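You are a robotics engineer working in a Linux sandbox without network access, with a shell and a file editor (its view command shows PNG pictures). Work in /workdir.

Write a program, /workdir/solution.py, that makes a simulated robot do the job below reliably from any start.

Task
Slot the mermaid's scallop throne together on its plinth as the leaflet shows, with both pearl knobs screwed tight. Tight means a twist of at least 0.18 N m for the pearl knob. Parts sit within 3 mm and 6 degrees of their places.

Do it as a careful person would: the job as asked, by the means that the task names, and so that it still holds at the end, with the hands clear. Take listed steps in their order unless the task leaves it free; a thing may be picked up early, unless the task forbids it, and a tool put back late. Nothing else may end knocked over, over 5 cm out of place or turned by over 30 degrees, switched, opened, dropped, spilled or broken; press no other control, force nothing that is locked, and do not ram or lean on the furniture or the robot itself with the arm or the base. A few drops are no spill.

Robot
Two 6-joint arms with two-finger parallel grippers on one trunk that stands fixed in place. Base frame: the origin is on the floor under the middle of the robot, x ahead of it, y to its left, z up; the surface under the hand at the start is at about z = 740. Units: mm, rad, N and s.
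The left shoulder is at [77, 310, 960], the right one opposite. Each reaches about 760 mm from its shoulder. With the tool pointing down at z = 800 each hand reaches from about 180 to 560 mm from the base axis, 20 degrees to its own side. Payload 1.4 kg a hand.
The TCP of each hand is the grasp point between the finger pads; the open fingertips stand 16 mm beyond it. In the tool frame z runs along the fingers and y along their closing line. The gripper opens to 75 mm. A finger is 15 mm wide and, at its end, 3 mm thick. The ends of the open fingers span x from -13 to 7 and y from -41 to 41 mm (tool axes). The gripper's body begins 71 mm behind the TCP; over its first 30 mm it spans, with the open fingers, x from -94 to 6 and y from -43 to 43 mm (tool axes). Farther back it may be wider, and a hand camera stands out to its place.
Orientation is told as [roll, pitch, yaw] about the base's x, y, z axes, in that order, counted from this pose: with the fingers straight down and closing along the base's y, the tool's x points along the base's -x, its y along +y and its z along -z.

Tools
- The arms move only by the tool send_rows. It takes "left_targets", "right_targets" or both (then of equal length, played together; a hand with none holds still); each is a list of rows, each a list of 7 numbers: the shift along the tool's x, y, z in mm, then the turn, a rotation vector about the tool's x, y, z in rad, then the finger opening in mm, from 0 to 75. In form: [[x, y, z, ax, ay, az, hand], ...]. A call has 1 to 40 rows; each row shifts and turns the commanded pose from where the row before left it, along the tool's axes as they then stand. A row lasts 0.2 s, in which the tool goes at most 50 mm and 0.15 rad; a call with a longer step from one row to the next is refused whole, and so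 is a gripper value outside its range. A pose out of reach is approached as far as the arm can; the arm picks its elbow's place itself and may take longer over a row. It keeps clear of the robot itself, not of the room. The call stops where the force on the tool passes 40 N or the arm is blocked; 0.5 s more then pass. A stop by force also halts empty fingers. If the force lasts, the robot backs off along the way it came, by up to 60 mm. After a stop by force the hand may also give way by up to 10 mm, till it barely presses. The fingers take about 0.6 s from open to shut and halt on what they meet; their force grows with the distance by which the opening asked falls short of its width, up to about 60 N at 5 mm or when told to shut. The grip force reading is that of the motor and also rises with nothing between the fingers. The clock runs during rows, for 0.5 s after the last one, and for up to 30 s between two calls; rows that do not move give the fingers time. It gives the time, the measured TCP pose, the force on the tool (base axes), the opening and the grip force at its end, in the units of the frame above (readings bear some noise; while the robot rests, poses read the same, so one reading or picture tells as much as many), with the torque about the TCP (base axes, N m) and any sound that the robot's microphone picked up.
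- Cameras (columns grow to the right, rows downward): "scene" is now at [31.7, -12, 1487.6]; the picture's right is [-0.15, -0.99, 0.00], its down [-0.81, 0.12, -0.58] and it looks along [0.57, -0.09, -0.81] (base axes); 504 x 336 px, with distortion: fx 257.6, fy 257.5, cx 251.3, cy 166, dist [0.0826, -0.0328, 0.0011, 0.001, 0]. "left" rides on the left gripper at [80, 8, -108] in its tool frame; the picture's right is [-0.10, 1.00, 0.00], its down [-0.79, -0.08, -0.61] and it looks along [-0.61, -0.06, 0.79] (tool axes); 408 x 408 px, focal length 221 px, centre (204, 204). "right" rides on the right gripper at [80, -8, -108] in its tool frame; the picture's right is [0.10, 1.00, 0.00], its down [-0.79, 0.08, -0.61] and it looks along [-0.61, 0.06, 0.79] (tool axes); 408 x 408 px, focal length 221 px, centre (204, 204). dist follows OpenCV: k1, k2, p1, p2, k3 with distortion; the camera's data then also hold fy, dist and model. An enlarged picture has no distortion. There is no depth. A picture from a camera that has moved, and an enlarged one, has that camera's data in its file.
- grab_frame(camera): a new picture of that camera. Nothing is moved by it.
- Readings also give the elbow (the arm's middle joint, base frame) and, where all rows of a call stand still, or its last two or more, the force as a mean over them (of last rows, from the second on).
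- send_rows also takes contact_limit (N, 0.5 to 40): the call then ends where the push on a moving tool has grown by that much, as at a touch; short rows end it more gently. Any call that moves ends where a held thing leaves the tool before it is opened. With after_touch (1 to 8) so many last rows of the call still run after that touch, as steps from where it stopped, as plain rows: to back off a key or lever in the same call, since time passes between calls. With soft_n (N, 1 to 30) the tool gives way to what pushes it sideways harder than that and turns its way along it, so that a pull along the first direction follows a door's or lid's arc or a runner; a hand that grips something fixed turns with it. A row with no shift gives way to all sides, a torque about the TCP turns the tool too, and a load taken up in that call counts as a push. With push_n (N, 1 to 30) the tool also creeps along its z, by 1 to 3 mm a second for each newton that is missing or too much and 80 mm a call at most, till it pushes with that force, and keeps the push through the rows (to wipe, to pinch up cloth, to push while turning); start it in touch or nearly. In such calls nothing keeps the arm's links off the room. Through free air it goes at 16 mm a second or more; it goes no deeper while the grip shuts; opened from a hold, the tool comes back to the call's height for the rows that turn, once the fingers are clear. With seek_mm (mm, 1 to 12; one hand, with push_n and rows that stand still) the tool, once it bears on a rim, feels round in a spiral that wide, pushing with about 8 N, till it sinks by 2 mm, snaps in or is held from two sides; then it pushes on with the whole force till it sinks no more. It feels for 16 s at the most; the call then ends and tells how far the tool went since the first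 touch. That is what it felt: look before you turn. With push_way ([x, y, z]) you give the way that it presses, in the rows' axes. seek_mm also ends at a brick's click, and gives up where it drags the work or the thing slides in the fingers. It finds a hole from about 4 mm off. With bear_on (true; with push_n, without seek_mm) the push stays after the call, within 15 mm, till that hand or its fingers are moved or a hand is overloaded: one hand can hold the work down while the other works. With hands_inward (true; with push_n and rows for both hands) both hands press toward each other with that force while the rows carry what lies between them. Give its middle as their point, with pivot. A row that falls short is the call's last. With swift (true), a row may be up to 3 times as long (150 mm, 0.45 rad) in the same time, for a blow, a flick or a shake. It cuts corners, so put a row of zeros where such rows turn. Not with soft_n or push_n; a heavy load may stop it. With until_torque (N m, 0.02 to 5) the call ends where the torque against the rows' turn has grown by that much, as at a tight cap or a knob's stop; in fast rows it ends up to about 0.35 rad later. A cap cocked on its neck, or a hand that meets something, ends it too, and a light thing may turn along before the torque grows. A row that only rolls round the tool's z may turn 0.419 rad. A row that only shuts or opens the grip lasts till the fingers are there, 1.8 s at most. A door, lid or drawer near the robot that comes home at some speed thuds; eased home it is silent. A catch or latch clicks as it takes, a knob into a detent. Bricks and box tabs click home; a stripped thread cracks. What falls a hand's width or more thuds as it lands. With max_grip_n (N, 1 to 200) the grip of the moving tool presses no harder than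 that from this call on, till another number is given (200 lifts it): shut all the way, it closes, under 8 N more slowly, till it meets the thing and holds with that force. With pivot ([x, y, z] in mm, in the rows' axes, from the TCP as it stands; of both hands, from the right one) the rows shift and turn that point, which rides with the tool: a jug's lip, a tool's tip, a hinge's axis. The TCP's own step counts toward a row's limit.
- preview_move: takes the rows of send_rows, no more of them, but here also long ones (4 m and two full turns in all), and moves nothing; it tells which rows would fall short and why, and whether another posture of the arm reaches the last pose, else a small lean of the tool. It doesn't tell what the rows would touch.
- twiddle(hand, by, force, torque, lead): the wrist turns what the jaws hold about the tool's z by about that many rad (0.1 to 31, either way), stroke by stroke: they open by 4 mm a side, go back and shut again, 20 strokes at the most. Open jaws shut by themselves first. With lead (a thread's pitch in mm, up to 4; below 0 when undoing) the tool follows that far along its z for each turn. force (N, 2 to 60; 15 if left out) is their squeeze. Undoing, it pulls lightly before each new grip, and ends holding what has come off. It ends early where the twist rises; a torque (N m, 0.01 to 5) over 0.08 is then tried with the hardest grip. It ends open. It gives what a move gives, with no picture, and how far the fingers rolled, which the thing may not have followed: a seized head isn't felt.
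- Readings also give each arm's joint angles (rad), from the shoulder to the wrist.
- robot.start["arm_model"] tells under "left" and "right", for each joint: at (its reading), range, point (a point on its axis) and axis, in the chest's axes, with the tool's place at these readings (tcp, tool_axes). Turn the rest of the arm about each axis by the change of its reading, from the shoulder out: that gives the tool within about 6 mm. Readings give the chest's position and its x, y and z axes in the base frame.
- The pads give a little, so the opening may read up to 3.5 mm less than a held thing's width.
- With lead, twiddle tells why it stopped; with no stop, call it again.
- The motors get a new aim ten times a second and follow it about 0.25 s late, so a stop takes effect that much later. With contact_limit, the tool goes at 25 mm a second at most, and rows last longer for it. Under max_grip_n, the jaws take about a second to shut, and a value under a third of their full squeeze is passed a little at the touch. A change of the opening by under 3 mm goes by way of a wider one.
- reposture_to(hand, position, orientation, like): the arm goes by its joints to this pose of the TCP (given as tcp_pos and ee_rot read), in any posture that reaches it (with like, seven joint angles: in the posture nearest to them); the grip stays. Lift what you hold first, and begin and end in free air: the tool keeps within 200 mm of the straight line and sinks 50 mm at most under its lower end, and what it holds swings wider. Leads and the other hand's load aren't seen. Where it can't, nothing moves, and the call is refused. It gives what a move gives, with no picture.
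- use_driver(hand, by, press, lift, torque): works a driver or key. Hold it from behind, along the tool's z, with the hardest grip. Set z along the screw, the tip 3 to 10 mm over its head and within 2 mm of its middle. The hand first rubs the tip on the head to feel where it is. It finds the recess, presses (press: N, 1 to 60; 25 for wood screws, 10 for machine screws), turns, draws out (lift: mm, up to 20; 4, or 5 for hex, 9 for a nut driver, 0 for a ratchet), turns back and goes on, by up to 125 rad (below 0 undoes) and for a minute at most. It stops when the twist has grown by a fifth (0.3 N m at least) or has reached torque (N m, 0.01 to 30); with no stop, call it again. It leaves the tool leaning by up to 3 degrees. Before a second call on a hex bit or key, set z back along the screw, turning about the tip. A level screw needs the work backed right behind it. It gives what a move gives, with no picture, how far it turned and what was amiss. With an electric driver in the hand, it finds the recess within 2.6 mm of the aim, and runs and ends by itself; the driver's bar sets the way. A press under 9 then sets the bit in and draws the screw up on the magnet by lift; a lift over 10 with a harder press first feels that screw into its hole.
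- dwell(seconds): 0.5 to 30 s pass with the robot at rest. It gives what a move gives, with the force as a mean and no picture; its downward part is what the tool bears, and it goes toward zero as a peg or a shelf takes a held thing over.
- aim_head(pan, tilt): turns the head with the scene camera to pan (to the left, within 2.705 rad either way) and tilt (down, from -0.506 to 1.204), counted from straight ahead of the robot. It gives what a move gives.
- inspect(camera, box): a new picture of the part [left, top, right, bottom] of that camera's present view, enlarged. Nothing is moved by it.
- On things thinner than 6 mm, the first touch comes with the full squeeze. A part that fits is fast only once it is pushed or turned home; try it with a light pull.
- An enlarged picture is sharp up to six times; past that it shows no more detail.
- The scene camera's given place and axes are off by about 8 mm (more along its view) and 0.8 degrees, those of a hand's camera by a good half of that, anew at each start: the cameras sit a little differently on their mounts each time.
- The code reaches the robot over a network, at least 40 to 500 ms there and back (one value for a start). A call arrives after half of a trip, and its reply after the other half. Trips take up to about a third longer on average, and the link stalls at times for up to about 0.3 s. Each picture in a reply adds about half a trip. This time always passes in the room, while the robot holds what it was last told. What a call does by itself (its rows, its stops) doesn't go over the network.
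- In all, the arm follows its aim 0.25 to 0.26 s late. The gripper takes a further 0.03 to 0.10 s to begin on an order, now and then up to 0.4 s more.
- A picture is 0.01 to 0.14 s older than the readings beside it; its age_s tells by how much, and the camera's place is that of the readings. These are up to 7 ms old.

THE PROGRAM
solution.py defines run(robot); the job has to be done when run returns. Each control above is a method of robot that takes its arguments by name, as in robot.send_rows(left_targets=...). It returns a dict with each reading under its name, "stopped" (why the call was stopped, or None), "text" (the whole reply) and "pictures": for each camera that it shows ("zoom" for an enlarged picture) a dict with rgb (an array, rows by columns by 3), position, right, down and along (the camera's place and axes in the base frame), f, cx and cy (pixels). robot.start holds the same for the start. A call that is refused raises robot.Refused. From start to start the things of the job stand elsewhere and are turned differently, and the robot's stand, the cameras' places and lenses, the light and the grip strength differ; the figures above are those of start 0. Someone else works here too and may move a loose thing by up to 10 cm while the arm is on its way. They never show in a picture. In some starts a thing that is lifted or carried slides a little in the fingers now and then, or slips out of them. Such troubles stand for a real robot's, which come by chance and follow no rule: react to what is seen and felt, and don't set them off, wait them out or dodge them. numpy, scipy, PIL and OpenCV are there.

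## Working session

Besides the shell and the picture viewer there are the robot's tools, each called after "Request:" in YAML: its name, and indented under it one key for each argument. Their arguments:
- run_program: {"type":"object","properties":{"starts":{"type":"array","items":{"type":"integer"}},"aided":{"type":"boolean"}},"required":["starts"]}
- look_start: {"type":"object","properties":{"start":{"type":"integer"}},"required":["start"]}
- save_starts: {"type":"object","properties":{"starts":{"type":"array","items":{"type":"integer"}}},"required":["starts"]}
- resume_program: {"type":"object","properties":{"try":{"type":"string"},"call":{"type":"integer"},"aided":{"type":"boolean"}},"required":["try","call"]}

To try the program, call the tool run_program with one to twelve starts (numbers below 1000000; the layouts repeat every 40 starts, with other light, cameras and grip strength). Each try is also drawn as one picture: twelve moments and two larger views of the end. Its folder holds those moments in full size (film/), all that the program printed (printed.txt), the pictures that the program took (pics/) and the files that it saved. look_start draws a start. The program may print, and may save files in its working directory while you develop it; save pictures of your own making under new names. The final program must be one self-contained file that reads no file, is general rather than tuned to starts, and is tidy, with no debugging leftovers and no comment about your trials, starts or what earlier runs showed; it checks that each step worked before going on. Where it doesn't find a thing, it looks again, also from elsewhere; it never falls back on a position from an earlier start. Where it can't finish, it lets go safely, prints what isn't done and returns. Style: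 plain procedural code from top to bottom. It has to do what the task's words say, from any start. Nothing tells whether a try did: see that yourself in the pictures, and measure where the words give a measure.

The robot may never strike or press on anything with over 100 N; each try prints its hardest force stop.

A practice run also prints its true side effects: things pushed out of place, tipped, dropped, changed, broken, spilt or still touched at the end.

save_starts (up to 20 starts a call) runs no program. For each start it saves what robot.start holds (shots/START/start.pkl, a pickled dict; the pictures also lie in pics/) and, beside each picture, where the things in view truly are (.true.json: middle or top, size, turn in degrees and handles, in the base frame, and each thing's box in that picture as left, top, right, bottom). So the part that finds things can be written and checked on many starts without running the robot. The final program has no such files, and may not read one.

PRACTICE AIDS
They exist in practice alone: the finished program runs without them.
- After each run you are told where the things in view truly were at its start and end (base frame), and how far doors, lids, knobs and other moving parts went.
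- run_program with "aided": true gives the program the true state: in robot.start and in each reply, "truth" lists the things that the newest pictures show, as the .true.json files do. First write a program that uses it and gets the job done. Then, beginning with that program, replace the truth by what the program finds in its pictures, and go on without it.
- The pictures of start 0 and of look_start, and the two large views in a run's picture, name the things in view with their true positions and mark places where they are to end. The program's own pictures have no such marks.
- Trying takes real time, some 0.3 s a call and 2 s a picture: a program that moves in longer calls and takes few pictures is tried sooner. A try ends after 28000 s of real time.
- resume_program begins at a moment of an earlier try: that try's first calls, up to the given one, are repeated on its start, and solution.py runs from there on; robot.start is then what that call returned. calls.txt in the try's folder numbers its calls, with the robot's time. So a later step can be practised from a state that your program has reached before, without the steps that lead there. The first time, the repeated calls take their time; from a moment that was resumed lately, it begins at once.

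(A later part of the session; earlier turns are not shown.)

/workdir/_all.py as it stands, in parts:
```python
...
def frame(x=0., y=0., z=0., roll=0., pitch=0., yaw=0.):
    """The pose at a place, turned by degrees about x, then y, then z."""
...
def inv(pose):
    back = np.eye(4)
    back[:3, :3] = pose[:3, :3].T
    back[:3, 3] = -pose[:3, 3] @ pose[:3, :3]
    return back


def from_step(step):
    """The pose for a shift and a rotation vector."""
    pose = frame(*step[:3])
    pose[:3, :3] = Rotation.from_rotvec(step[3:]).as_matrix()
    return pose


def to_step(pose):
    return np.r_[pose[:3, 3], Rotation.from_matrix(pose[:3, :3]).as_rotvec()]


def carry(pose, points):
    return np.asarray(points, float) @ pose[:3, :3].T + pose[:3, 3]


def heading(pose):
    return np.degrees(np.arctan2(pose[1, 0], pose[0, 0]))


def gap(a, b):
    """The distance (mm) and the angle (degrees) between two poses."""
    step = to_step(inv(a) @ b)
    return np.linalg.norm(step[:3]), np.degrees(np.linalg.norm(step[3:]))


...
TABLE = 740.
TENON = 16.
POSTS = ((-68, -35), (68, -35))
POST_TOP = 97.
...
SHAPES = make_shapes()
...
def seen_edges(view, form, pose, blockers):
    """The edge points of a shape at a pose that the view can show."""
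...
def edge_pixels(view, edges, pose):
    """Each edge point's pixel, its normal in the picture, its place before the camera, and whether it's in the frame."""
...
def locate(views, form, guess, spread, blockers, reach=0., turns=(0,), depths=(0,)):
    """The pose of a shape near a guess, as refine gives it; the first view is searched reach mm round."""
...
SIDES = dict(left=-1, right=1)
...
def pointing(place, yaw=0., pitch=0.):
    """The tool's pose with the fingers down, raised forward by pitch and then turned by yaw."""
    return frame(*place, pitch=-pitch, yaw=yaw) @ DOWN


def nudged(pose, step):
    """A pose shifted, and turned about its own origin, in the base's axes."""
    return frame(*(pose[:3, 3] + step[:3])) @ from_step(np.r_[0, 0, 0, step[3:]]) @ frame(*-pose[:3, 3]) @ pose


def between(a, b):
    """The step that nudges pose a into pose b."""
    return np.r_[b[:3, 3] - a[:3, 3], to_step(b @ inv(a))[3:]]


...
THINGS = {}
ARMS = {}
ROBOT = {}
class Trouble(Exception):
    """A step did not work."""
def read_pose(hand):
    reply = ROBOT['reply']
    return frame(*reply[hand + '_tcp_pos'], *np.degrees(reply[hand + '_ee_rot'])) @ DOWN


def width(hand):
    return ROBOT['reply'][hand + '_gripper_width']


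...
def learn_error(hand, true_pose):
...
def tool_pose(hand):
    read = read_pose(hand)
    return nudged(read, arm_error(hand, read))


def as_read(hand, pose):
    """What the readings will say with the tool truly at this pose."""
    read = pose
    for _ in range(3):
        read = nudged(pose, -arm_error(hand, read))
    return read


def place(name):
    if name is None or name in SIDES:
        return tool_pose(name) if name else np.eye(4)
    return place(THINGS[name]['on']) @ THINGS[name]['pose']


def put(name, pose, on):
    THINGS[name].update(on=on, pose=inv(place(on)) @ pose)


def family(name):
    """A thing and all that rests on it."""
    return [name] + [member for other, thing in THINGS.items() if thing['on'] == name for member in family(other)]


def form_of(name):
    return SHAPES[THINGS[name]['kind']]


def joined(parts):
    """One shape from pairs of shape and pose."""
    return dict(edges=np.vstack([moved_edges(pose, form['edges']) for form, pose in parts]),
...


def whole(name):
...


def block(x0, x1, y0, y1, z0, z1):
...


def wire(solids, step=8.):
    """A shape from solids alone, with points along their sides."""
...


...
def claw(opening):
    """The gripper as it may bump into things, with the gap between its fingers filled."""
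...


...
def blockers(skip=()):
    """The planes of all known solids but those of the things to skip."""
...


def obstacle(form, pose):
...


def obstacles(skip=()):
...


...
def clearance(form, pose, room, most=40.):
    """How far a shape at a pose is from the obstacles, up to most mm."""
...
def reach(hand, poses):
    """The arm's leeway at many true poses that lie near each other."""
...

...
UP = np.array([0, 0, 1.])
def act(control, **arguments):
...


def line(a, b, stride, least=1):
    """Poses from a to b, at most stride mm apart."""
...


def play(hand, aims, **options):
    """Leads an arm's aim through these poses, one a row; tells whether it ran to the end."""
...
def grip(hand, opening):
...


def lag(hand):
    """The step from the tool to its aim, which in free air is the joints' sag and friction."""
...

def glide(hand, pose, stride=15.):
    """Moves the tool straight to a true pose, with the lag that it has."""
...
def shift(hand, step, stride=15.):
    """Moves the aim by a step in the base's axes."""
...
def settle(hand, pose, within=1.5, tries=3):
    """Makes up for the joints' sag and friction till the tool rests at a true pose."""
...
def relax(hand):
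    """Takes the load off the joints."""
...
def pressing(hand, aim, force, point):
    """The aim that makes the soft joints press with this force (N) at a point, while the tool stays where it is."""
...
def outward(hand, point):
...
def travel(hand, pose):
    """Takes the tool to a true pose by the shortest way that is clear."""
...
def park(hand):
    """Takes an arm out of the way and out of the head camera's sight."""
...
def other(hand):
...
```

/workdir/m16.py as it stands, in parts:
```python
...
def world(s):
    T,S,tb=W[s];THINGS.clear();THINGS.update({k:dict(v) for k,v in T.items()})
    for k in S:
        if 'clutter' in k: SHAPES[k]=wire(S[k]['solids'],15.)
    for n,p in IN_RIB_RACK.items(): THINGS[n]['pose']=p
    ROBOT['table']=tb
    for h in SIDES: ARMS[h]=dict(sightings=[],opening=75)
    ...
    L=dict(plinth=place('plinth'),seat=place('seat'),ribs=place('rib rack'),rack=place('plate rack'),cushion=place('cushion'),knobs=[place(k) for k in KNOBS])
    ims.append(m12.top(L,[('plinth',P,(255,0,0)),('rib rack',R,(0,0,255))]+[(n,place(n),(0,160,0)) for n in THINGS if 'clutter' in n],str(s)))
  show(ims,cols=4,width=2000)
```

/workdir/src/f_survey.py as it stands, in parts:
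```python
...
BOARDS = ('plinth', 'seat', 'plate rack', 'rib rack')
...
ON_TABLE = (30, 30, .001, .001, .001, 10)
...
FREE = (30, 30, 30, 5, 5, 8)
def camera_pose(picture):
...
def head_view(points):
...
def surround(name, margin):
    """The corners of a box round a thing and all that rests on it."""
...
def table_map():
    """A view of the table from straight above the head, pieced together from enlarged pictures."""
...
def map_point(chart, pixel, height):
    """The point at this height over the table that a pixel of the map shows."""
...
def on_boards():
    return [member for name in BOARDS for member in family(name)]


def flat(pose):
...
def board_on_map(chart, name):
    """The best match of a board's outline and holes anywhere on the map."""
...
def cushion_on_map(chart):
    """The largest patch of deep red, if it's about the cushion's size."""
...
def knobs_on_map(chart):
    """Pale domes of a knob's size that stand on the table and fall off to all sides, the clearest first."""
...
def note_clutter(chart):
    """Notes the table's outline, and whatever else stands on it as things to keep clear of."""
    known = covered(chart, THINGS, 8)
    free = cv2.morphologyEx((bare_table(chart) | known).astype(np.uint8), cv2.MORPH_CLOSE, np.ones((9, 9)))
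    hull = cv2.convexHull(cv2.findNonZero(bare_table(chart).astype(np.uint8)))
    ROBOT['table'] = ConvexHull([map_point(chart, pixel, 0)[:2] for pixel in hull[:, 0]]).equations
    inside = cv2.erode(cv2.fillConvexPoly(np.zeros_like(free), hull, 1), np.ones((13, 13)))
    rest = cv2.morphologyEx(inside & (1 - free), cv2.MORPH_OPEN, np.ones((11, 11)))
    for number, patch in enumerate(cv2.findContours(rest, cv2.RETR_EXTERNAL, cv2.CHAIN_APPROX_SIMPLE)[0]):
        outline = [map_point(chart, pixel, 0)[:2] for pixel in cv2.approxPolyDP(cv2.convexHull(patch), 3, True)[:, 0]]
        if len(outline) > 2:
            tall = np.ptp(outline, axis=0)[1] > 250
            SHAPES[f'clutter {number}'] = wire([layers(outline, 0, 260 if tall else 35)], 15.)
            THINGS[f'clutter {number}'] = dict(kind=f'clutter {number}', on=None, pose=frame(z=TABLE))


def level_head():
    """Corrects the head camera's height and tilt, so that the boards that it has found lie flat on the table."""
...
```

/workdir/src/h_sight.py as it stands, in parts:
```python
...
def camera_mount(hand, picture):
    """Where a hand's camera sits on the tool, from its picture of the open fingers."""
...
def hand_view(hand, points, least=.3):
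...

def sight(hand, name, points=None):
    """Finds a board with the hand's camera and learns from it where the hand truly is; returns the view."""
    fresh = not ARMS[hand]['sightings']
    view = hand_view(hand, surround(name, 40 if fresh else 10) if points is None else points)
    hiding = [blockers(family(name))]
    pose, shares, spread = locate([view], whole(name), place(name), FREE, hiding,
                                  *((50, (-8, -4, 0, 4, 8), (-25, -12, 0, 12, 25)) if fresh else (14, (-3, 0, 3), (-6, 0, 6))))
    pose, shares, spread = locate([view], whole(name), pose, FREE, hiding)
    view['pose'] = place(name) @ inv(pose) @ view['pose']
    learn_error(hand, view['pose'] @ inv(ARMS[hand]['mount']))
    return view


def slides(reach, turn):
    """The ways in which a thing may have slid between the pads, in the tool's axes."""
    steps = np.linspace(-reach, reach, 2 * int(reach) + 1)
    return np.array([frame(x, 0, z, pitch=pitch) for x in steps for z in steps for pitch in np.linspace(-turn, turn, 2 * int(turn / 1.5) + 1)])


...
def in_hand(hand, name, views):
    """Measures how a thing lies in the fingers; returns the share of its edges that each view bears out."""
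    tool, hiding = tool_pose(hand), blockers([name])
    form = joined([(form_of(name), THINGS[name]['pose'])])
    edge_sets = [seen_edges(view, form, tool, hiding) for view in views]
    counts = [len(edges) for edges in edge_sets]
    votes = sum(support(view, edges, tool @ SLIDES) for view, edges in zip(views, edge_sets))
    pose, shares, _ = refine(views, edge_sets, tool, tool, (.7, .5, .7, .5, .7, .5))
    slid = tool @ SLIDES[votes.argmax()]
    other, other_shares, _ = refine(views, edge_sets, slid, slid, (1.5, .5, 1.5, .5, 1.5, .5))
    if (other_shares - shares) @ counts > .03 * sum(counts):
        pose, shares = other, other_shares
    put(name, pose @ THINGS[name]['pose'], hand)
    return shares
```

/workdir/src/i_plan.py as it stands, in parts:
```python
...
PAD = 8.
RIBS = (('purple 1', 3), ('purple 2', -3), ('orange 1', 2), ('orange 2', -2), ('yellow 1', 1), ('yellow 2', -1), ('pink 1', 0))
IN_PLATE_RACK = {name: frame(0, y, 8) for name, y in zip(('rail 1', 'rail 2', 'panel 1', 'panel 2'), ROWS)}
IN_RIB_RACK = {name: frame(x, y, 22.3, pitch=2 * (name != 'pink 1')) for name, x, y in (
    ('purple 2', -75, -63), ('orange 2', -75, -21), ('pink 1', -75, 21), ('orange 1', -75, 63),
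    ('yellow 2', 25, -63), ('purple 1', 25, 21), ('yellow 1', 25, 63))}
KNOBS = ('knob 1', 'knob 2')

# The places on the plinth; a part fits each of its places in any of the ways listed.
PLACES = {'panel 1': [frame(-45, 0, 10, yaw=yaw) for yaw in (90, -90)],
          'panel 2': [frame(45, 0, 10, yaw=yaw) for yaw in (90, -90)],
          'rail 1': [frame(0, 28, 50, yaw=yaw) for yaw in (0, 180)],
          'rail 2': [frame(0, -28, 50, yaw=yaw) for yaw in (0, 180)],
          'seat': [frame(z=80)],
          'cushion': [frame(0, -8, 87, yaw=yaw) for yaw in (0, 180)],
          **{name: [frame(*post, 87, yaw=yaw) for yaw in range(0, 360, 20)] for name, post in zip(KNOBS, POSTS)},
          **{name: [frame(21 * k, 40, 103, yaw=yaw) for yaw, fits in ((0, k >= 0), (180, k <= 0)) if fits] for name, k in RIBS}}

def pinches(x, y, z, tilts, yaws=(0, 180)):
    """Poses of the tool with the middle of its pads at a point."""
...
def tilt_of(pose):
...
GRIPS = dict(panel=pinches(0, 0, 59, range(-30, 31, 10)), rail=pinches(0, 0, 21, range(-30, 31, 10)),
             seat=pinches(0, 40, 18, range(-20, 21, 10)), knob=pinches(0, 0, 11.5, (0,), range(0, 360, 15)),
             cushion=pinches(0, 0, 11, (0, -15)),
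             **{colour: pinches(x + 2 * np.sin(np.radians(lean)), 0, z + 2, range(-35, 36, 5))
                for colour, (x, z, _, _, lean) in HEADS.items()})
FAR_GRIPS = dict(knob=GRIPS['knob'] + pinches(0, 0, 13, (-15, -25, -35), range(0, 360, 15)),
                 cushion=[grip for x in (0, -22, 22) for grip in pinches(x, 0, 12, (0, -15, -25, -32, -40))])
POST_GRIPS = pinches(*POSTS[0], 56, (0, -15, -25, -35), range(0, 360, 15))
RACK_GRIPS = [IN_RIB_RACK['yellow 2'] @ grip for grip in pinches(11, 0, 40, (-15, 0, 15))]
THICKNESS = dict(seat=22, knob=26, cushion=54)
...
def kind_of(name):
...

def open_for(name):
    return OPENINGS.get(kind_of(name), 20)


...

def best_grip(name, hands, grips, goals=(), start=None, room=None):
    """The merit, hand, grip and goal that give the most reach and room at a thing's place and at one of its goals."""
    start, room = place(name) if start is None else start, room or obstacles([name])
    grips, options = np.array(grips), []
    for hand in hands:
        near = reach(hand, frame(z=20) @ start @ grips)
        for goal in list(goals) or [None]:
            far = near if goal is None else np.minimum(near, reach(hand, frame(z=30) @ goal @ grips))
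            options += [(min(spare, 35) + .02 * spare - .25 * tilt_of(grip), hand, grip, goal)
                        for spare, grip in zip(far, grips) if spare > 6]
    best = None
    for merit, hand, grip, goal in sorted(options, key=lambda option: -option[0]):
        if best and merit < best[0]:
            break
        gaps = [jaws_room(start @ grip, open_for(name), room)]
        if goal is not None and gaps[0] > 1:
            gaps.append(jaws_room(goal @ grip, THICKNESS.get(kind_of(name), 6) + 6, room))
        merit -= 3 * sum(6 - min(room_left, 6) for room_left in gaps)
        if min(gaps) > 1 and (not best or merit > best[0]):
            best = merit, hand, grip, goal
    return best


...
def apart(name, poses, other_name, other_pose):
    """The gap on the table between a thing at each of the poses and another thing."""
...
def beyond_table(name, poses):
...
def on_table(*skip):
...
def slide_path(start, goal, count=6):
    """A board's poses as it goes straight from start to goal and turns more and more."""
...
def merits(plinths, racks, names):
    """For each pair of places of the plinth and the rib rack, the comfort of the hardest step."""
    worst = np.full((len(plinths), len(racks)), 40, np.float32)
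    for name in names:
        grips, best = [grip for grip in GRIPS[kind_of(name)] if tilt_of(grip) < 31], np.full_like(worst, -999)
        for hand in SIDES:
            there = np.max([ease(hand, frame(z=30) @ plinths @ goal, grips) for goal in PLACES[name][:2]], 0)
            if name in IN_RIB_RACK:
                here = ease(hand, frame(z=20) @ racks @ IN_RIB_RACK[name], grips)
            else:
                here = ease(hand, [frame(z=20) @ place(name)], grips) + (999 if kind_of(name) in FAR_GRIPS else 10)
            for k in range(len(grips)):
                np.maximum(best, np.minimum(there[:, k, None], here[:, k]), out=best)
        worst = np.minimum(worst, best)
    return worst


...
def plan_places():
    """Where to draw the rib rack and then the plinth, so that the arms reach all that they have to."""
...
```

View /workdir/v/a.png

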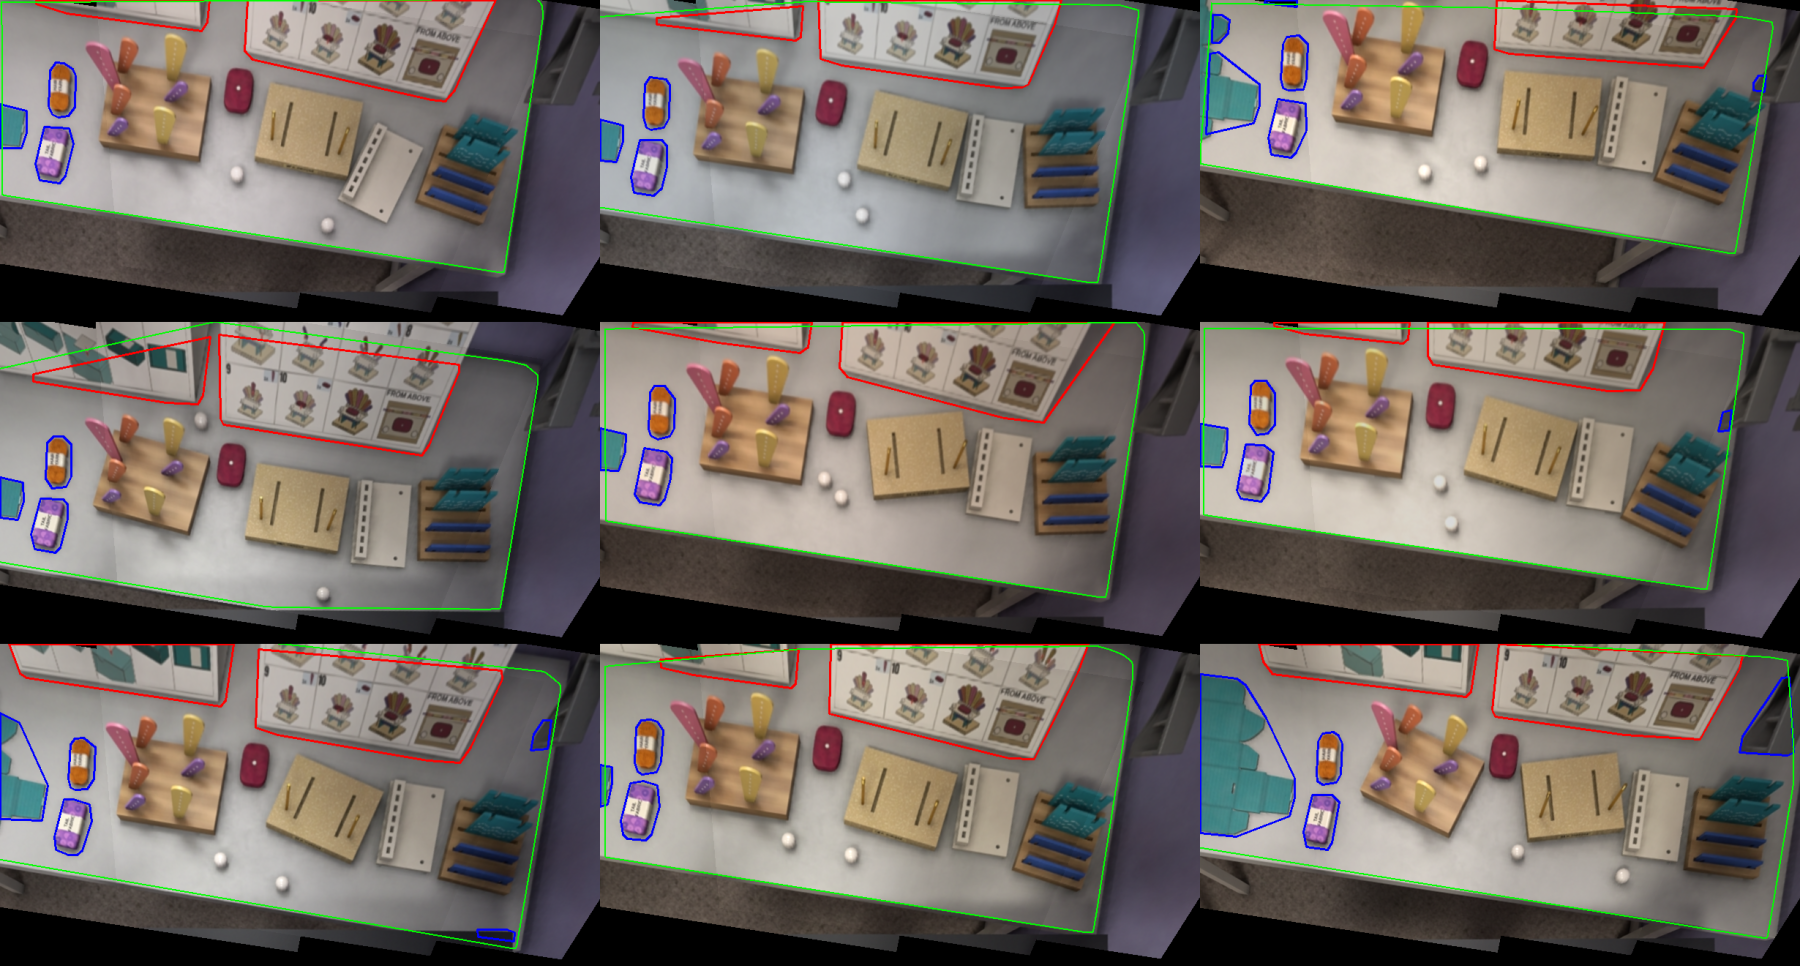

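```bash
cd /workdir
python3 - <<'E'
s=open('src/f_survey.py').read()
s=s.replace("""    ROBOT['table'] = ConvexHull([map_point(chart, pixel, 0)[:2] for pixel in hull[:, 0]]).equations
""","""    table = ConvexHull([map_point(chart, pixel, 0)[:2] for pixel in hull[:, 0]])
    lengths = np.linalg.norm(np.diff(table.points[table.simplices], axis=1)[:, 0], axis=1)
    x, y, offset = table.equations[(lengths * (table.equations[:, 1] < -.8)).argmax()]
    ROBOT['table'], SHAPES['wall'] = table.equations, wire([block(12, 200, -100, 900, 0, 700)], 100.)
    THINGS['wall'] = dict(kind='wall', on=None, pose=frame(z=TABLE, yaw=np.degrees(np.arctan2(y, x))) @ frame(-offset))
""")
s=s.replace("""Notes the table's outline, and whatever""","""Notes the table's outline, the wall at its right, and whatever""").replace(" as things to keep clear of."," to keep clear of.")
s=s.replace("""    return [member for name in BOARDS for member in family(name)]""","""    return [member for name in BOARDS if THINGS[name]['on'] is None for member in family(name)]""")
open('src/f_survey.py','w').write(s)

s=open('src/h_sight.py').read()
a=s.index("def sight(");b=s.index("def slides")
s=s[:a]+'''def spot(name, points):
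    """Finds a board anew with the head camera, if enough of it shows; returns the view."""
    view, form, hiding = head_view(points), whole(name), blockers(family(name))
    if edge_pixels(view, seen_edges(view, form, place(name), hiding), place(name))[3].sum() > 60:
        pose, shares, _ = locate([view], form, place(name), ON_TABLE, [hiding], 14, (-3, 0, 3))
        if shares[0] < .4:
            raise Trouble(f'the {name} is not where it was')
        put(name, flat(pose), None)
    return view


def sight(hand, names, points):
    """Finds boards with the hand's camera and learns from them where the hand truly is.

    Returns the view and whether it showed them.
    """
    view, anchor = hand_view(hand, points), place(names[0])
    form = joined([(whole(name), inv(anchor) @ place(name)) for name in names])
    hiding = [blockers([member for name in names for member in family(name)])]
    searches = [(14, (-3, 0, 3), (-6, 0, 6)), (50, (-8, -4, 0, 4, 8), (-25, -12, 0, 12, 25))]
    for search in searches[not ARMS[hand]['sightings']:]:
        pose = locate([view], form, anchor, FREE, hiding, *search)[0]
        pose, shares, spread = locate([view], form, pose, FREE, hiding)
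        if shares[0] > .45 and spread[3:].max() < .8:
            view['pose'] = anchor @ inv(pose) @ view['pose']
            learn_error(hand, view['pose'] @ inv(ARMS[hand]['mount']))
            return view, True
    return view, False


def study(hand, name, points):
    """The hand's and the head's view of a part of a board, which agree on where it is."""
    from_head = spot(name, points)
    from_hand, seen = sight(hand, [name], points)
    if not seen:
        raise Trouble(f'the {hand} camera does not find the {name}')
    return [from_hand, from_head]


def remeasure(name, views, spread, reach=5):
    """Measures how a thing lies on its holder; tells whether the views bear it out."""
    pose, shares, _ = locate(views, form_of(name), place(name), spread, [blockers([name])] * len(views), reach)
    if shares.max() > .4:
        put(name, pose, THINGS[name]['on'])
    return shares.max() > .4


'''+s[b:]
s=s.replace("np.linspace(-turn, turn, 2 * int(turn / 1.5) + 1)])","range(-turn, turn + 1)])").replace("steps = np.linspace(-reach, reach, 2 * int(reach) + 1)","steps = range(-reach, reach + 1)")
s=s.replace("other, other_shares, _ = refine","moved, moved_shares, _ = refine").replace("(other_shares - shares)","(moved_shares - shares)").replace("pose, shares = other, other_shares","pose, shares = moved, moved_shares")
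open('src/h_sight.py','w').write(s)

s=open('src/i_plan.py').read()
s=s.replace("range(-35, 36, 5))","range(-40, 41, 5))").replace("grips, best = [grip for grip in GRIPS[kind_of(name)] if tilt_of(grip) < 31], np.full_like","grips, best = GRIPS[kind_of(name)], np.full_like")
s=s.replace("""RACK_GRIPS = [IN_RIB_RACK['yellow 2'] @ grip for grip in pinches(11, 0, 40, (-15, 0, 15))]""",
"""HANDLES = {'yellow 2': pinches(13, 0, 48, range(-30, 31, 15)), 'pink 1': pinches(0, 0, 52, range(-30, 31, 15))}""")
s=s.replace("""             cushion=pinches(0, 0, 11, (0, -15)),""","""             cushion=pinches(0, 0, 11, (0, -15, 15)),""")
s=s.replace("""def best_grip(name, hands, grips, goals=(), start=None, room=None):""","""def best_grip(name, grips, goals=(), start=None, room=None):""").replace("    for hand in hands:\n        near","    for hand in SIDES:\n        near")
s=s.replace("room or obstacles([name])","room or obstacles(family(name))")
s=s.replace("""PLACES = {'panel 1': [frame(-45, 0, 10, yaw=yaw) for yaw in (90, -90)],
          'panel 2': [frame(45, 0, 10, yaw=yaw) for yaw in (90, -90)],
          'rail 1': [frame(0, 28, 50, yaw=yaw) for yaw in (0, 180)],
          'rail 2': [frame(0, -28, 50, yaw=yaw) for yaw in (0, 180)],
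          'seat': [frame(z=80)],
          'cushion': [frame(0, -8, 87, yaw=yaw) for yaw in (0, 180)],
""","""PLACES = {'panel 1': [frame(-45, 0, 10, yaw=yaw) for yaw in (90, -90)],
          'panel 2': [frame(45, 0, 10, yaw=yaw) for yaw in (90, -90)],
          'rail 1': [frame(0, 28, 50, yaw=yaw) for yaw in (0, 180)],
          'rail 2': [frame(0, -28, 50, yaw=yaw) for yaw in (0, 180)],
          'seat': [frame(z=80)],
""").replace("""if fits] for name, k in RIBS}}""","""if fits] for name, k in RIBS},
          'cushion': [frame(0, -8, 87, yaw=yaw) for yaw in (0, 180)]}""")
s=s.replace("# The places on the plinth; a part","# The places on the plinth, in the leaflet's order; a part")
s=s.replace("""def open_for(name):""","""def thickness(name):
    return THICKNESS.get(kind_of(name), 6)


def open_for(name):""").replace("THICKNESS.get(kind_of(name), 6) + 6, room","thickness(name) + 7, room")
s=s.replace("    return best\n","    return best\n",1)
open('src/i_plan.py','w').write(s)
E
cat > src/j_handle.py <<'E'


# ---------------------------------------------------------------- taking things up and moving them about the table

def approach(hand, name, grip_pose):
    """Brings the open fingers round a thing, which is found anew from just above."""
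    holder, kind = THINGS[name]['on'], kind_of(name)
    park(other(hand))
    ARMS[hand]['opening'] = open_for(name)
    rise = np.vstack(form_of(name)['solids'])[:, 2].max() - grip_pose[2, 3] + 42
    travel(hand, frame(z=rise) @ place(name) @ grip_pose)
    if holder:
        remeasure(name, study(hand, holder, surround(holder, 10)), (3, .5, .3, 2, 2, 1))
    elif name in BOARDS:
        study(hand, name, surround(name, 15))
    else:
        boards = [board for board in BOARDS if THINGS[board]['on'] is None]
        sight(hand, boards, surround(name, 250))
        if not remeasure(name, [hand_view(hand, surround(name, 25))], ON_TABLE[:5] + (10 * (kind != 'knob'),), 18):
            raise Trouble(f'the {name} is not where it was')
    pose = place(name) @ grip_pose
    glide(hand, frame(z=rise - 22) @ pose)
    settle(hand, frame(z=rise - 26) @ pose, 2.5, 2)
    glide(hand, pose, 6)
    settle(hand, pose)
    if gap(tool_pose(hand), pose)[0] > 5:
        raise Trouble(f'the fingers do not get round the {name}')


def holds(hand, name):
    return -4 < width(hand) - thickness(name) < 2.5


def take(hand, name, grip_pose):
    """Grips a thing and lifts it clear of its holder."""
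    approach(hand, name, grip_pose)
    grip(hand, 0)
    if not holds(hand, name):
        raise Trouble(f'the grip on the {name} failed')
    slid = to_step(inv(tool_pose(hand)) @ place(name) @ grip_pose) * (1, 0, 1, 0, 1, 0)
    THINGS[name].update(on=hand, pose=from_step(slid) @ inv(grip_pose))
    shift(hand, (0, 0, 32), 5)


def bring(hand, name, pose, stride=6., force=(0, 0, 0), point=(0, 0, 0), sag=None):
    """Aims to bring a held thing to a pose, and to press there with a force (N, base axes) at a point of it."""
    aim = nudged(as_read(hand, pose @ inv(THINGS[name]['pose'])), lag(hand) if sag is None else sag)
    play(hand, line(ARMS[hand]['aim'], pressing(hand, aim, np.array(force), carry(pose, point)), stride))
    if not holds(hand, name):
        raise Trouble(f'the {name} has slipped out of the fingers')


def let_go(hand, name, holder, sag):
    """Unloads the arm, opens the fingers a little and draws them up off the thing."""
    bring(hand, name, place(name), sag=sag)
    put(name, place(name), holder)
    grip(hand, min(thickness(name) + 8, 75))
    shift(hand, (0, 0, 45), 6)


def drag(name, goal, option, handle):
    """Slides a board to a goal by a handle: a thing that stands in it, or the board's own post."""
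    _, hand, grip_pose, _ = option
    approach(hand, handle, grip_pose)
    sag = lag(hand)
    grip(hand, 0)
    if not holds(hand, handle):
        raise Trouble(f'the grip on the {handle} failed')
    start = place(name)
    held = inv(start) @ tool_pose(hand)
    count = int(max(np.array(gap(start, goal)) / (8, 2.5))) + 2
    tools = [pose @ held for pose in [start] + slide_path(start, goal, count)]
    pull, aims = 7. if name == 'plinth' else 2.5, []
    for k, (before, tool) in enumerate(zip(tools, tools[1:])):
        way = (tool - before)[:3, 3]
        force = pull * min(1, (k + 1) / 3) * way / np.linalg.norm(way)
        aims += line((aims or [ARMS[hand]['aim']])[-1], pressing(hand, nudged(as_read(hand, tool), sag), force, tool[:3, 3]), 20)
    play(hand, aims)
    for _ in range(2):
        shift(hand, between(tool_pose(hand), tools[-1]) * (.8, .8, 0, 0, 0, .8), 5)
    relax(hand)
    put(name, flat(tool_pose(hand) @ inv(held)), None)
    grip(hand, open_for(handle))
    shift(hand, (0, 0, 85), 8)
    find_board(head_view(surround(name, 50)), name)


def find_board(view, name):
    """Finds a board that may have shifted and turned a good deal."""
    hiding, start = [blockers(family(name))], place(name)
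    fits = [locate([view], whole(name), start @ frame(yaw=turn), ON_TABLE, hiding, 45, (-3, 0, 3)) for turn in range(-27, 28, 9)]
    pose, shares, _ = max(fits, key=lambda fit: fit[1][0])
    if shares[0] < .4:
        raise Trouble(f'the {name} is not where it should be')
    put(name, flat(pose), None)


def draw_to(name, goal, handle, slack):
    """Draws a board to within slack (mm, degrees) of a goal."""
    for _ in range(3):
        if (np.array(gap(place(name), goal)) < slack).all():
            return
        relative = inv(place(name)) @ place(handle)
        option = best_grip(handle, HANDLES[handle], [goal @ relative], room=obstacles([handle]))
        if not option:
            raise Trouble(f'no hand can draw the {name}')
        drag(name, goal, option, handle)


def outlook(name, plinth, rack):
    """The obstacles as they will stand when it is a loose thing's turn."""
    earlier = list(PLACES)[:list(PLACES).index(name)]
    return (obstacles(earlier + [name, 'plinth']) + [obstacle(form_of('plinth'), plinth), obstacle(whole('rib rack'), rack)]
            + [obstacle(form_of(part), plinth @ PLACES[part][0]) for part in earlier])


def final_grip(name, start, plinth, room):
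    return best_grip(name, GRIPS[kind_of(name)], [plinth @ goal @ leaning(name, goal) for goal in PLACES[name]], start, room)


def leaning(name, goal):
    """The cushion goes down with its front edge first, so that the fingers keep clear of the ribs."""
    if name != 'cushion':
        return np.eye(4)
    front = -goal[1, 1]
    return frame(y=27 * front) @ frame(roll=-12 * front) @ frame(y=-27 * front)


def stow(name, plinth, rack):
    """Unless it lies well, moves a loose thing out of the boards' ways, to where a hand can take it up upright."""
    room, start = outlook(name, plinth, rack), place(name)
    swept = [(board, pose) for board, goal in (('plinth', plinth), ('rib rack', rack))
             for pose in slide_path(place(board), goal) if gap(place(board), goal)[0] > 10]
    option = final_grip(name, start, plinth, room)
    if option and option[0] > 10 and all(apart(name, start, *board) > 16 for board in swept):
        return
    spots = np.array([frame(x, y, TABLE) for x in range(230, 560, 15) for y in range(-450, 420, 15)])
    spots = spots[beyond_table(name, spots) < -25]
    gaps = np.min([apart(name, spots, *thing) for thing in swept + [(thing, place(thing)) for thing in on_table(name)]], 0)
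    spare = np.max([reach(hand, spots @ GRIPS['knob'][0]) for hand in SIDES], 0)
    merit = np.minimum(gaps, 60) + .3 * np.minimum(spare, 60) - .04 * np.linalg.norm((spots - start)[:, :3, 3], axis=1)
    for k in [k for k in np.argsort(-merit) if gaps[k] > 22][:300:3]:
        goals = [spots[k] @ frame(yaw=heading(start) + turn) for turn in (0, 30, -30, 60, -60, 90, -90)]
        if name == 'cushion':
            goals = [goal for goal in goals if beyond_table(name, goal) < -10
                     and (final_grip(name, goal, plinth, room) or [0])[0] > 10]
        elif (final_grip(name, spots[k], plinth, room) or [0])[0] < 10:
            continue
        option = goals and best_grip(name, FAR_GRIPS[kind_of(name)], goals)
        if option:
            break
    else:
        raise Trouble(f'there is no good place for the {name}')
    _, hand, grip_pose, goal = option
    take(hand, name, grip_pose)
    set_down(hand, name, goal)


def set_down(hand, name, goal):
    travel(hand, frame(z=35) @ goal @ inv(THINGS[name]['pose']))
    sight(hand, [board for board in BOARDS if THINGS[board]['on'] is None], carry(goal, block(-250, 250, -250, 250, 0, 50)))
    bring(hand, name, frame(z=10) @ goal)
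    sag = lag(hand)
    bring(hand, name, goal, 3, (0, 0, -2.5), sag=sag)
    let_go(hand, name, None, sag)
    put(name, flat(place(name)), None)
E
cat > src/k_fit.py <<'E'


# ---------------------------------------------------------------- fitting the parts
# The joints are too soft and sticky to hit a slot outright. So a part goes in tilted: its lowest corner lands in the
# opening, is pushed against the opening's sides, and only then is the part set upright and pressed home.

def gauge(hand, name, goal):
    """Measures a held part against the plinth and what stands on it."""
    solids = np.vstack(form_of(name)['solids'])
    points = np.vstack([carry(pose, block(*np.c_[solids.min(0) - (25, 40, 8), solids.max(0) + (25, 40, 5)].ravel()))
                        for pose in (place(name), place('plinth') @ goal)])
    if in_hand(hand, name, study(hand, 'plinth', points)).max() < .35:
        raise Trouble(f'the {name} is not seen in the fingers')


def tilted(point, to, roll=0., pitch=0., yaw=0.):
    """A part's pose, from its place, that is turned and has a point of it at another."""
    return frame(*to, roll, pitch, yaw) @ frame(*-np.array(point, float))


def corner_stages(half, foot, depth, pitch, push, x, y):
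    """For a foot that goes into a closed slot, with its corner at the signs x and y first."""
    point, corner = (half * x, 3 * y, foot), np.array([(half + .4) * x, 3.4 * y, foot + depth])

    def pose(along, across, z, share=1.):
        return tilted(point, corner - (along * x, across * y, -z), -8 * y * share, pitch * x * share)

    return point, [(pose(4.5, 3.4, 0), (0, 0, -2), None), (pose(4.5, 0, -1), (0, 2.5 * y, -2), 5),
                   (pose(0, 0, -4), (push * x, 1.2 * y, -2), 5), (pose(0, 0, -7, 0), (x, y, -3), 4)]


def rail_stages(x, y):
    """For a rail, which drops into the panels' notches first and then, one end after the other, over the panels."""
    point = (0, 3 * y, 0)
    return point, [(tilted(point, (-9 * x, 0, 30), -8 * y), (0, 0, -3), None),
                   (tilted(point, (-9 * x, 3.4 * y, 28), -8 * y), (0, 2.5 * y, -3), 5),
                   (tilted(point, (-9 * x, 3.4 * y, 15)), (0, .5 * y, -2), 4),
                   (tilted(point, (-9 * x, 3 * y, 19), 0, -6 * x), (0, 0, -1), 4),
                   (tilted(point, (0, 3 * y, 17), 0, -6 * x), (2 * x, 0, -1.5), 12),
                   (tilted(point, (0, 3 * y, 12)), (0, 0, -1.5), 12),
                   (tilted(point, (0, 3 * y, 10)), (2 * x, 0, -1.5), 12),
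                   (tilted(point, (0, 3 * y, 8)), (-2 * x, 0, -1.5), 12)]


def seat_stages(x):
    """For the seat, whose holes catch on the front of the posts' tips."""
    point, rise = (0, POSTS[0][1], 0), POST_TOP - 80
    return point, [(tilted(point, (0, point[1] - 3, rise), 8), (0, 0, -2), None),
                   (tilted(point, (0, point[1], rise - 1), 8), (.8 * x, 2.5, -2), 5),
                   (tilted(point, (0, point[1], rise - 3), 6), (-.8 * x, 2, -2), 5),
                   (tilted(point, (0, point[1], rise - 8)), (0, .5, -2), 4)]


def ways_in(name, goal):
    """The ways to fit a part: each a point of it, and stages of pose, force at that point and allowed miss."""
    kind, signs = kind_of(name), list(product((-1, 1), (-1, 1)))
    if kind == 'panel':
        return [corner_stages(45, 0, 10, 3, 3, x, y) for x, y in signs]
    if kind == 'rail':
        return [rail_stages(x, -np.sign(goal[1, 3] * goal[1, 1])) for x in (-1, 1)]
    if kind == 'seat':
        return [seat_stages(x) for x in (-1, 1)]
    return [corner_stages(6, -TENON, TENON, 5, 2, x, y) for x, y in signs if x < 0 or kind == 'pink']


def comfort(hand, name, goal, way, room):
    tools = [place('plinth') @ goal @ pose @ inv(THINGS[name]['pose']) for pose, _, _ in way[1]]
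    return (min(reach(hand, [frame(z=15) @ tool for tool in tools]).min(), 30)
            + 4 * min(clearance(claw(6), tool, room, 6.) for tool in tools))


def miss_of(name, goal):
    """The shift (mm) and the turn (degrees) of a part from its place."""
    step = to_step(inv(place('plinth') @ goal) @ place(name))
    return step[:3], np.degrees(step[3:])


def wiggle(hand, name, pose, point, sag, push):
    """Presses a part down while rocking it a little."""
    aims = []
    for k, angle in enumerate(np.arange(13) * np.pi / 3):
        size = min(1, (12 - k) / 3)
        rocked = pose @ tilted(point, point, size * np.sin(angle), size * np.cos(angle), .8 * size * np.sin(angle / 2))
        aim = nudged(as_read(hand, rocked @ inv(THINGS[name]['pose'])), sag)
        aims += line((aims or [ARMS[hand]['aim']])[-1], pressing(hand, aim, -push * min(1, (k + 2) / 6) * UP, carry(pose, point)), 10)
    play(hand, aims)


def insert(hand, name, goal):
    """Works a held part into its place, trying one way after the other; returns the arm's sag there."""
    room = obstacles([name])
    ways = sorted(ways_in(name, goal), key=lambda way: -comfort(hand, name, goal, way, room))
    best = comfort(hand, name, goal, ways[0], room)
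    ways = [way for way in ways if comfort(hand, name, goal, way, room) > best - 15]
    travel(hand, frame(z=32) @ place('plinth') @ goal @ ways[0][1][0][0] @ inv(THINGS[name]['pose']))
    gauge(hand, name, goal)
    for point, stages in (ways * 6)[:6]:
        bring(hand, name, frame(z=18) @ place('plinth') @ goal @ stages[0][0])
        bring(hand, name, frame(z=9) @ place('plinth') @ goal @ stages[0][0])
        gauge(hand, name, goal)
        home = place('plinth') @ goal
        for rise in (5, 3.5):
            bring(hand, name, frame(z=rise) @ home @ stages[0][0])
        sag = lag(hand)
        for pose, force, allowed in stages:
            bring(hand, name, home @ pose, 3, home[:3, :3] @ force, point, sag)
            if allowed and abs(carry(inv(home) @ place(name), point) - carry(pose, point))[:2].max() > allowed:
                break
        else:
            wiggle(hand, name, home, (0, 0, point[2]) if name != 'seat' else (0, 0, 0), sag, 6)
            if miss_of(name, goal)[0][2] < 4:
                gauge(hand, name, goal)
                if miss_of(name, goal)[0][2] < 2 and abs(miss_of(name, goal)[0]).max() < 3:
                    return sag
        bring(hand, name, place(name), sag=sag)
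        shift(hand, (0, 0, 12 + (stages[0][0] - inv(home) @ place(name))[2, 3]), 4)
    raise Trouble(f'the {name} does not go in')


def check_place(hand, name, goal):
    """Makes sure that a part that has been let go sits in its place."""
    put(name, place('plinth') @ goal, 'plinth')
    points = surround(name, 30)
    if not remeasure(name, study(hand, 'plinth', points), (2, 2, 2, 2, 2, 2)):
        raise Trouble(f'the {name} is not seen in its place')
    shifted, turned = miss_of(name, goal)
    if np.linalg.norm(shifted) > 2.6 or np.linalg.norm(turned) > 5.5:
        raise Trouble(f'the {name} is not quite in its place')


def fit(name):
    """Takes a part from where it is and fits it."""
    option = final_grip(name, place(name), place('plinth'), obstacles([name]))
    if not option:
        raise Trouble(f'no hand can fit the {name}')
    _, hand, grip_pose, goal = option
    goal = inv(place('plinth')) @ goal
    take(hand, name, grip_pose)
    let_go(hand, name, 'plinth', insert(hand, name, goal))
    check_place(hand, name, goal)
E
cat > src/l_start.py <<'E'


# ---------------------------------------------------------------- the job

def set_up(robot):
    """Calibrates the cameras, finds all things and learns where the hands truly are."""
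    ROBOT.update(controls=robot, reply=robot.start)
    for hand in SIDES:
        picture = robot.start['pictures'][hand]
        ARMS[hand] = dict(aim=read_pose(hand), opening=75, sightings=[], mount=camera_mount(hand, picture)[0], lens=picture)
    for hand in SIDES:
        park(hand)
    act('aim_head', pan=-.15, tilt=1.)
    ROBOT['lens'] = robot.grab_frame(camera='scene')['pictures']['scene']
    ROBOT['head'] = camera_pose(ROBOT['lens'])
    for name in BOARDS:
        THINGS[name] = dict(kind=name, on=None, pose=np.eye(4))
    for holder, parts in (('plate rack', IN_PLATE_RACK), ('rib rack', IN_RIB_RACK)):
        THINGS.update({name: dict(kind=name[:-2], on=holder, pose=pose) for name, pose in parts.items()})
    chart = table_map()
    for name in BOARDS:
        put(name, board_on_map(chart, name)[0], None)
    chart['pose'] = level_head() @ chart['pose']
    THINGS['cushion'] = dict(kind='cushion', on=None, pose=cushion_on_map(chart))
    for name, pose in zip(KNOBS, knobs_on_map(chart)):
        THINGS[name] = dict(kind='knob', on=None, pose=pose)
    note_clutter(chart)
    for hand, name in (('right', 'plinth'), ('left', 'rib rack')):
        middle = place(name)[:3, 3]
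        way = outward(hand, middle)
        travel(hand, pointing(middle - 90 * way + 200 * UP, np.degrees(np.arctan2(way[1], way[0])), 20))
        if not sight(hand, [name], surround(name, 40))[1]:
            raise Trouble(f'the {hand} camera does not find the {name}')
        park(hand)
E
sed -i "s/^HANDLES = {/HANDLES = {'plinth': pinches(*POSTS[0], 56, (0, -15, -25, -35), range(0, 360, 15)),\n           /; /^POST_GRIPS/d" src/i_plan.py; python3 m15.py > /dev/null;  sed -i "s/if 'clutter' in k:/if 'clutter' in k or k=='wall':/; s/if 'clutter' in n\]/if 'clutter' in n or n=='wall']/" m16.py
cat > m17.py <<'E'
from m16 import *
import dev
def fake_take(hand,name,g): print('   take',hand,name,round(float(tilt_of(g))),end='')
def fake_down(hand,name,goal): print(' ->',goal[:2,3],round(heading(goal)));put(name,goal,None)
dev.take=fake_take;dev.set_down=fake_down
import sys
for s in map(int,sys.argv[1:]):
    world(s);t=time.time();sc,P,R=plan_places();home=place('rib rack');print(s,sc,P[:2,3],heading(P),R[:2,3]-home[:2,3],round(heading(R)-heading(home)))
    for n in KNOBS+('cushion',):
        try: stow(n,P,R)
        except Trouble as e: print('  !!',e)
    for n,g,h in(('rib rack',R,'yellow 2'),('plinth',P,'plinth')):
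        o=best_grip(h,HANDLES[h],[g@inv(place(n))@place(h)],room=obstacles([h]));print('   drag',n,o and (round(o[0]),o[1],round(float(tilt_of(o[2])))));put(n,g,None)
    out=[]
    for n in PLACES:
        o=final_grip(n,place(n),P,obstacles([n]))
        out.append((n,)+((round(o[0]),o[1][0],round(float(tilt_of(o[2])))) if o else ('NONE',)))
        put(n,P@PLACES[n][0],'plinth')
    print('  ',' '.join(','.join(map(str,o)) for o in out),round(time.time()-t))
E
python3 m17.py 0 1 2 3 4 > /tmp/a.txt & python3 m17.py 5 6 7 8 9 > /tmp/b.txt; wait; cat /tmp/a.txt /tmp/b.txt
```

```text
0 10.748121986400852 [410. -12.] -59.99999999999999 [-105.   30.] 0
  !! there is no good place for the knob 1
  !! there is no good place for the knob 2
  !! there is no good place for the cushion
   drag rib rack (36, 'left', 0)
   drag plinth (36, 'right', 0)
   panel 1,34,r,10 panel 2,34,r,10 rail 1,33,r,0 rail 2,33,r,0 seat,25,r,10 knob 1,NONE knob 2,NONE purple 1,NONE purple 2,35,l,5 orange 1,21,l,35 orange 2,33,l,10 yellow 1,27,l,35 yellow 2,24,l,15 pink 1,30,l,25 cushion,NONE 44
1 14.142231355938321 [386. -12.] -40.0 [-90.  15.] 0
  !! there is no good place for the knob 1
  !! there is no good place for the knob 2
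  !! there is no good place for the cushion
   drag rib rack (36, 'left', 0)
   drag plinth (36, 'right', 0)
   panel 1,36,r,0 panel 2,34,r,10 rail 1,33,r,0 rail 2,33,r,0 seat,30,r,20 knob 1,NONE knob 2,NONE purple 1,NONE purple 2,36,l,0 orange 1,27,l,30 orange 2,34,l,5 yellow 1,30,l,25 yellow 2,30,l,10 pink 1,31,l,20 cushion,NONE 66
2 -7.426224342557774 [ 422. -168.] -90.0 [-135.  -60.] -12
  !! there is no good place for the knob 1
  !! there is no good place for the knob 2
  !! there is no good place for the cushion
   drag rib rack (32, 'left', 15)
   drag plinth (36, 'right', 0)
   panel 1,36,r,0 panel 2,25,r,0 rail 1,33,r,0 rail 2,33,r,0 seat,32,r,0 knob 1,NONE knob 2,NONE purple 1,31,r,20 purple 2,7,l,35 orange 1,NONE orange 2,5,l,40 yellow 1,8,r,15 yellow 2,9,r,0 pink 1,6,r,40 cushion,NONE 23
3 24.784052108303015 [326.   0.] -40.0 [-30.   0.] 0
  !! there is no good place for the knob 1
  !! there is no good place for the knob 2
  !! there is no good place for the cushion
   drag rib rack (37, 'left', 0)
   drag plinth (36, 'right', 0)
   panel 1,36,r,0 panel 2,36,r,0 rail 1,33,r,0 rail 2,33,r,0 seat,36,r,0 knob 1,NONE knob 2,NONE purple 1,17,l,20 purple 2,36,l,0 orange 1,31,l,20 orange 2,35,l,5 yellow 1,32,l,15 yellow 2,33,l,10 pink 1,32,l,15 cushion,NONE 53
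4 12.856816055538824 [398. -12.] -70.0 [-90.  30.] 0
  !! there is no good place for the knob 1
  !! there is no good place for the knob 2
  !! there is no good place for the cushion
   drag rib rack (36, 'left', 0)
   drag plinth (36, 'right', 0)
   panel 1,34,r,10 panel 2,36,r,0 rail 1,30,r,0 rail 2,33,r,0 seat,29,r,0 knob 1,NONE knob 2,NONE purple 1,NONE purple 2,35,l,5 orange 1,20,l,35 orange 2,33,l,10 yellow 1,27,l,35 yellow 2,24,l,15 pink 1,30,l,25 cushion,NONE 54
5 7.285674747307534 [410.   0.] -70.0 [-105.   45.] 0
  !! there is no good place for the knob 1
  !! there is no good place for the knob 2
  !! there is no good place for the cushion
   drag rib rack (36, 'left', 0)
   drag plinth (35, 'right', 0)
   panel 1,33,r,10 panel 2,34,r,10 rail 1,25,r,10 rail 2,33,r,0 seat,24,r,10 knob 1,NONE knob 2,NONE purple 1,NONE purple 2,34,l,5 orange 1,19,l,35 orange 2,32,l,15 yellow 1,27,l,35 yellow 2,26,l,15 pink 1,29,l,25 cushion,NONE 62
6 17.618156844581975 [338. -96.] -80.0 [-75. -15.] -24
  !! there is no good place for the knob 1
  !! there is no good place for the knob 2
  !! there is no good place for the cushion
   drag rib rack (36, 'left', 0)
   drag plinth (36, 'right', 0)
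   panel 1,36,r,0 panel 2,36,r,0 rail 1,33,r,0 rail 2,34,r,0 seat,28,r,10 knob 1,NONE knob 2,NONE purple 1,31,r,20 purple 2,33,l,10 orange 1,24,r,40 orange 2,32,l,15 yellow 1,20,l,35 yellow 2,31,l,20 pink 1,28,l,30 cushion,NONE 47
7 16.673431028172093 [386. -12.] -40.0 [-75.   0.] 0
  !! there is no good place for the knob 1
  !! there is no good place for the knob 2
  !! there is no good place for the cushion
   drag rib rack (36, 'left', 0)
   drag plinth (36, 'right', 0)
   panel 1,36,r,0 panel 2,34,r,10 rail 1,33,r,0 rail 2,33,r,0 seat,30,r,20 knob 1,NONE knob 2,NONE purple 1,NONE purple 2,36,l,0 orange 1,27,l,30 orange 2,34,l,5 yellow 1,30,l,25 yellow 2,29,l,10 pink 1,31,l,20 cushion,NONE 43
8 20.224692812182006 [ 350. -168.] -90.0 [-75.  15.] -24
  !! there is no good place for the knob 1
  !! there is no good place for the knob 2
  !! there is no good place for the cushion
   drag rib rack (36, 'left', 0)
   drag plinth (37, 'right', 0)
   panel 1,36,r,0 panel 2,36,r,0 rail 1,33,r,0 rail 2,34,r,0 seat,33,r,10 knob 1,NONE knob 2,NONE purple 1,32,r,5 purple 2,30,l,25 orange 1,19,r,25 orange 2,28,l,30 yellow 1,30,r,20 yellow 2,26,l,40 pink 1,26,r,40 cushion,NONE 30
9 7.461551481521301 [398. -48.] -80.0 [-75. -15.] 0
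  !! there is no good place for the knob 1
  !! there is no good place for the knob 2
  !! there is no good place for the cushion
   drag rib rack (36, 'left', 0)
   drag plinth (36, 'right', 0)
   panel 1,36,r,0 panel 2,NONE rail 1,33,r,0 rail 2,33,r,0 seat,22,r,10 knob 1,NONE knob 2,NONE purple 1,NONE purple 2,33,l,10 orange 1,11,l,40 orange 2,32,l,15 yellow 1,26,l,40 yellow 2,15,l,20 pink 1,27,l,35 cushion,NONE 69
```

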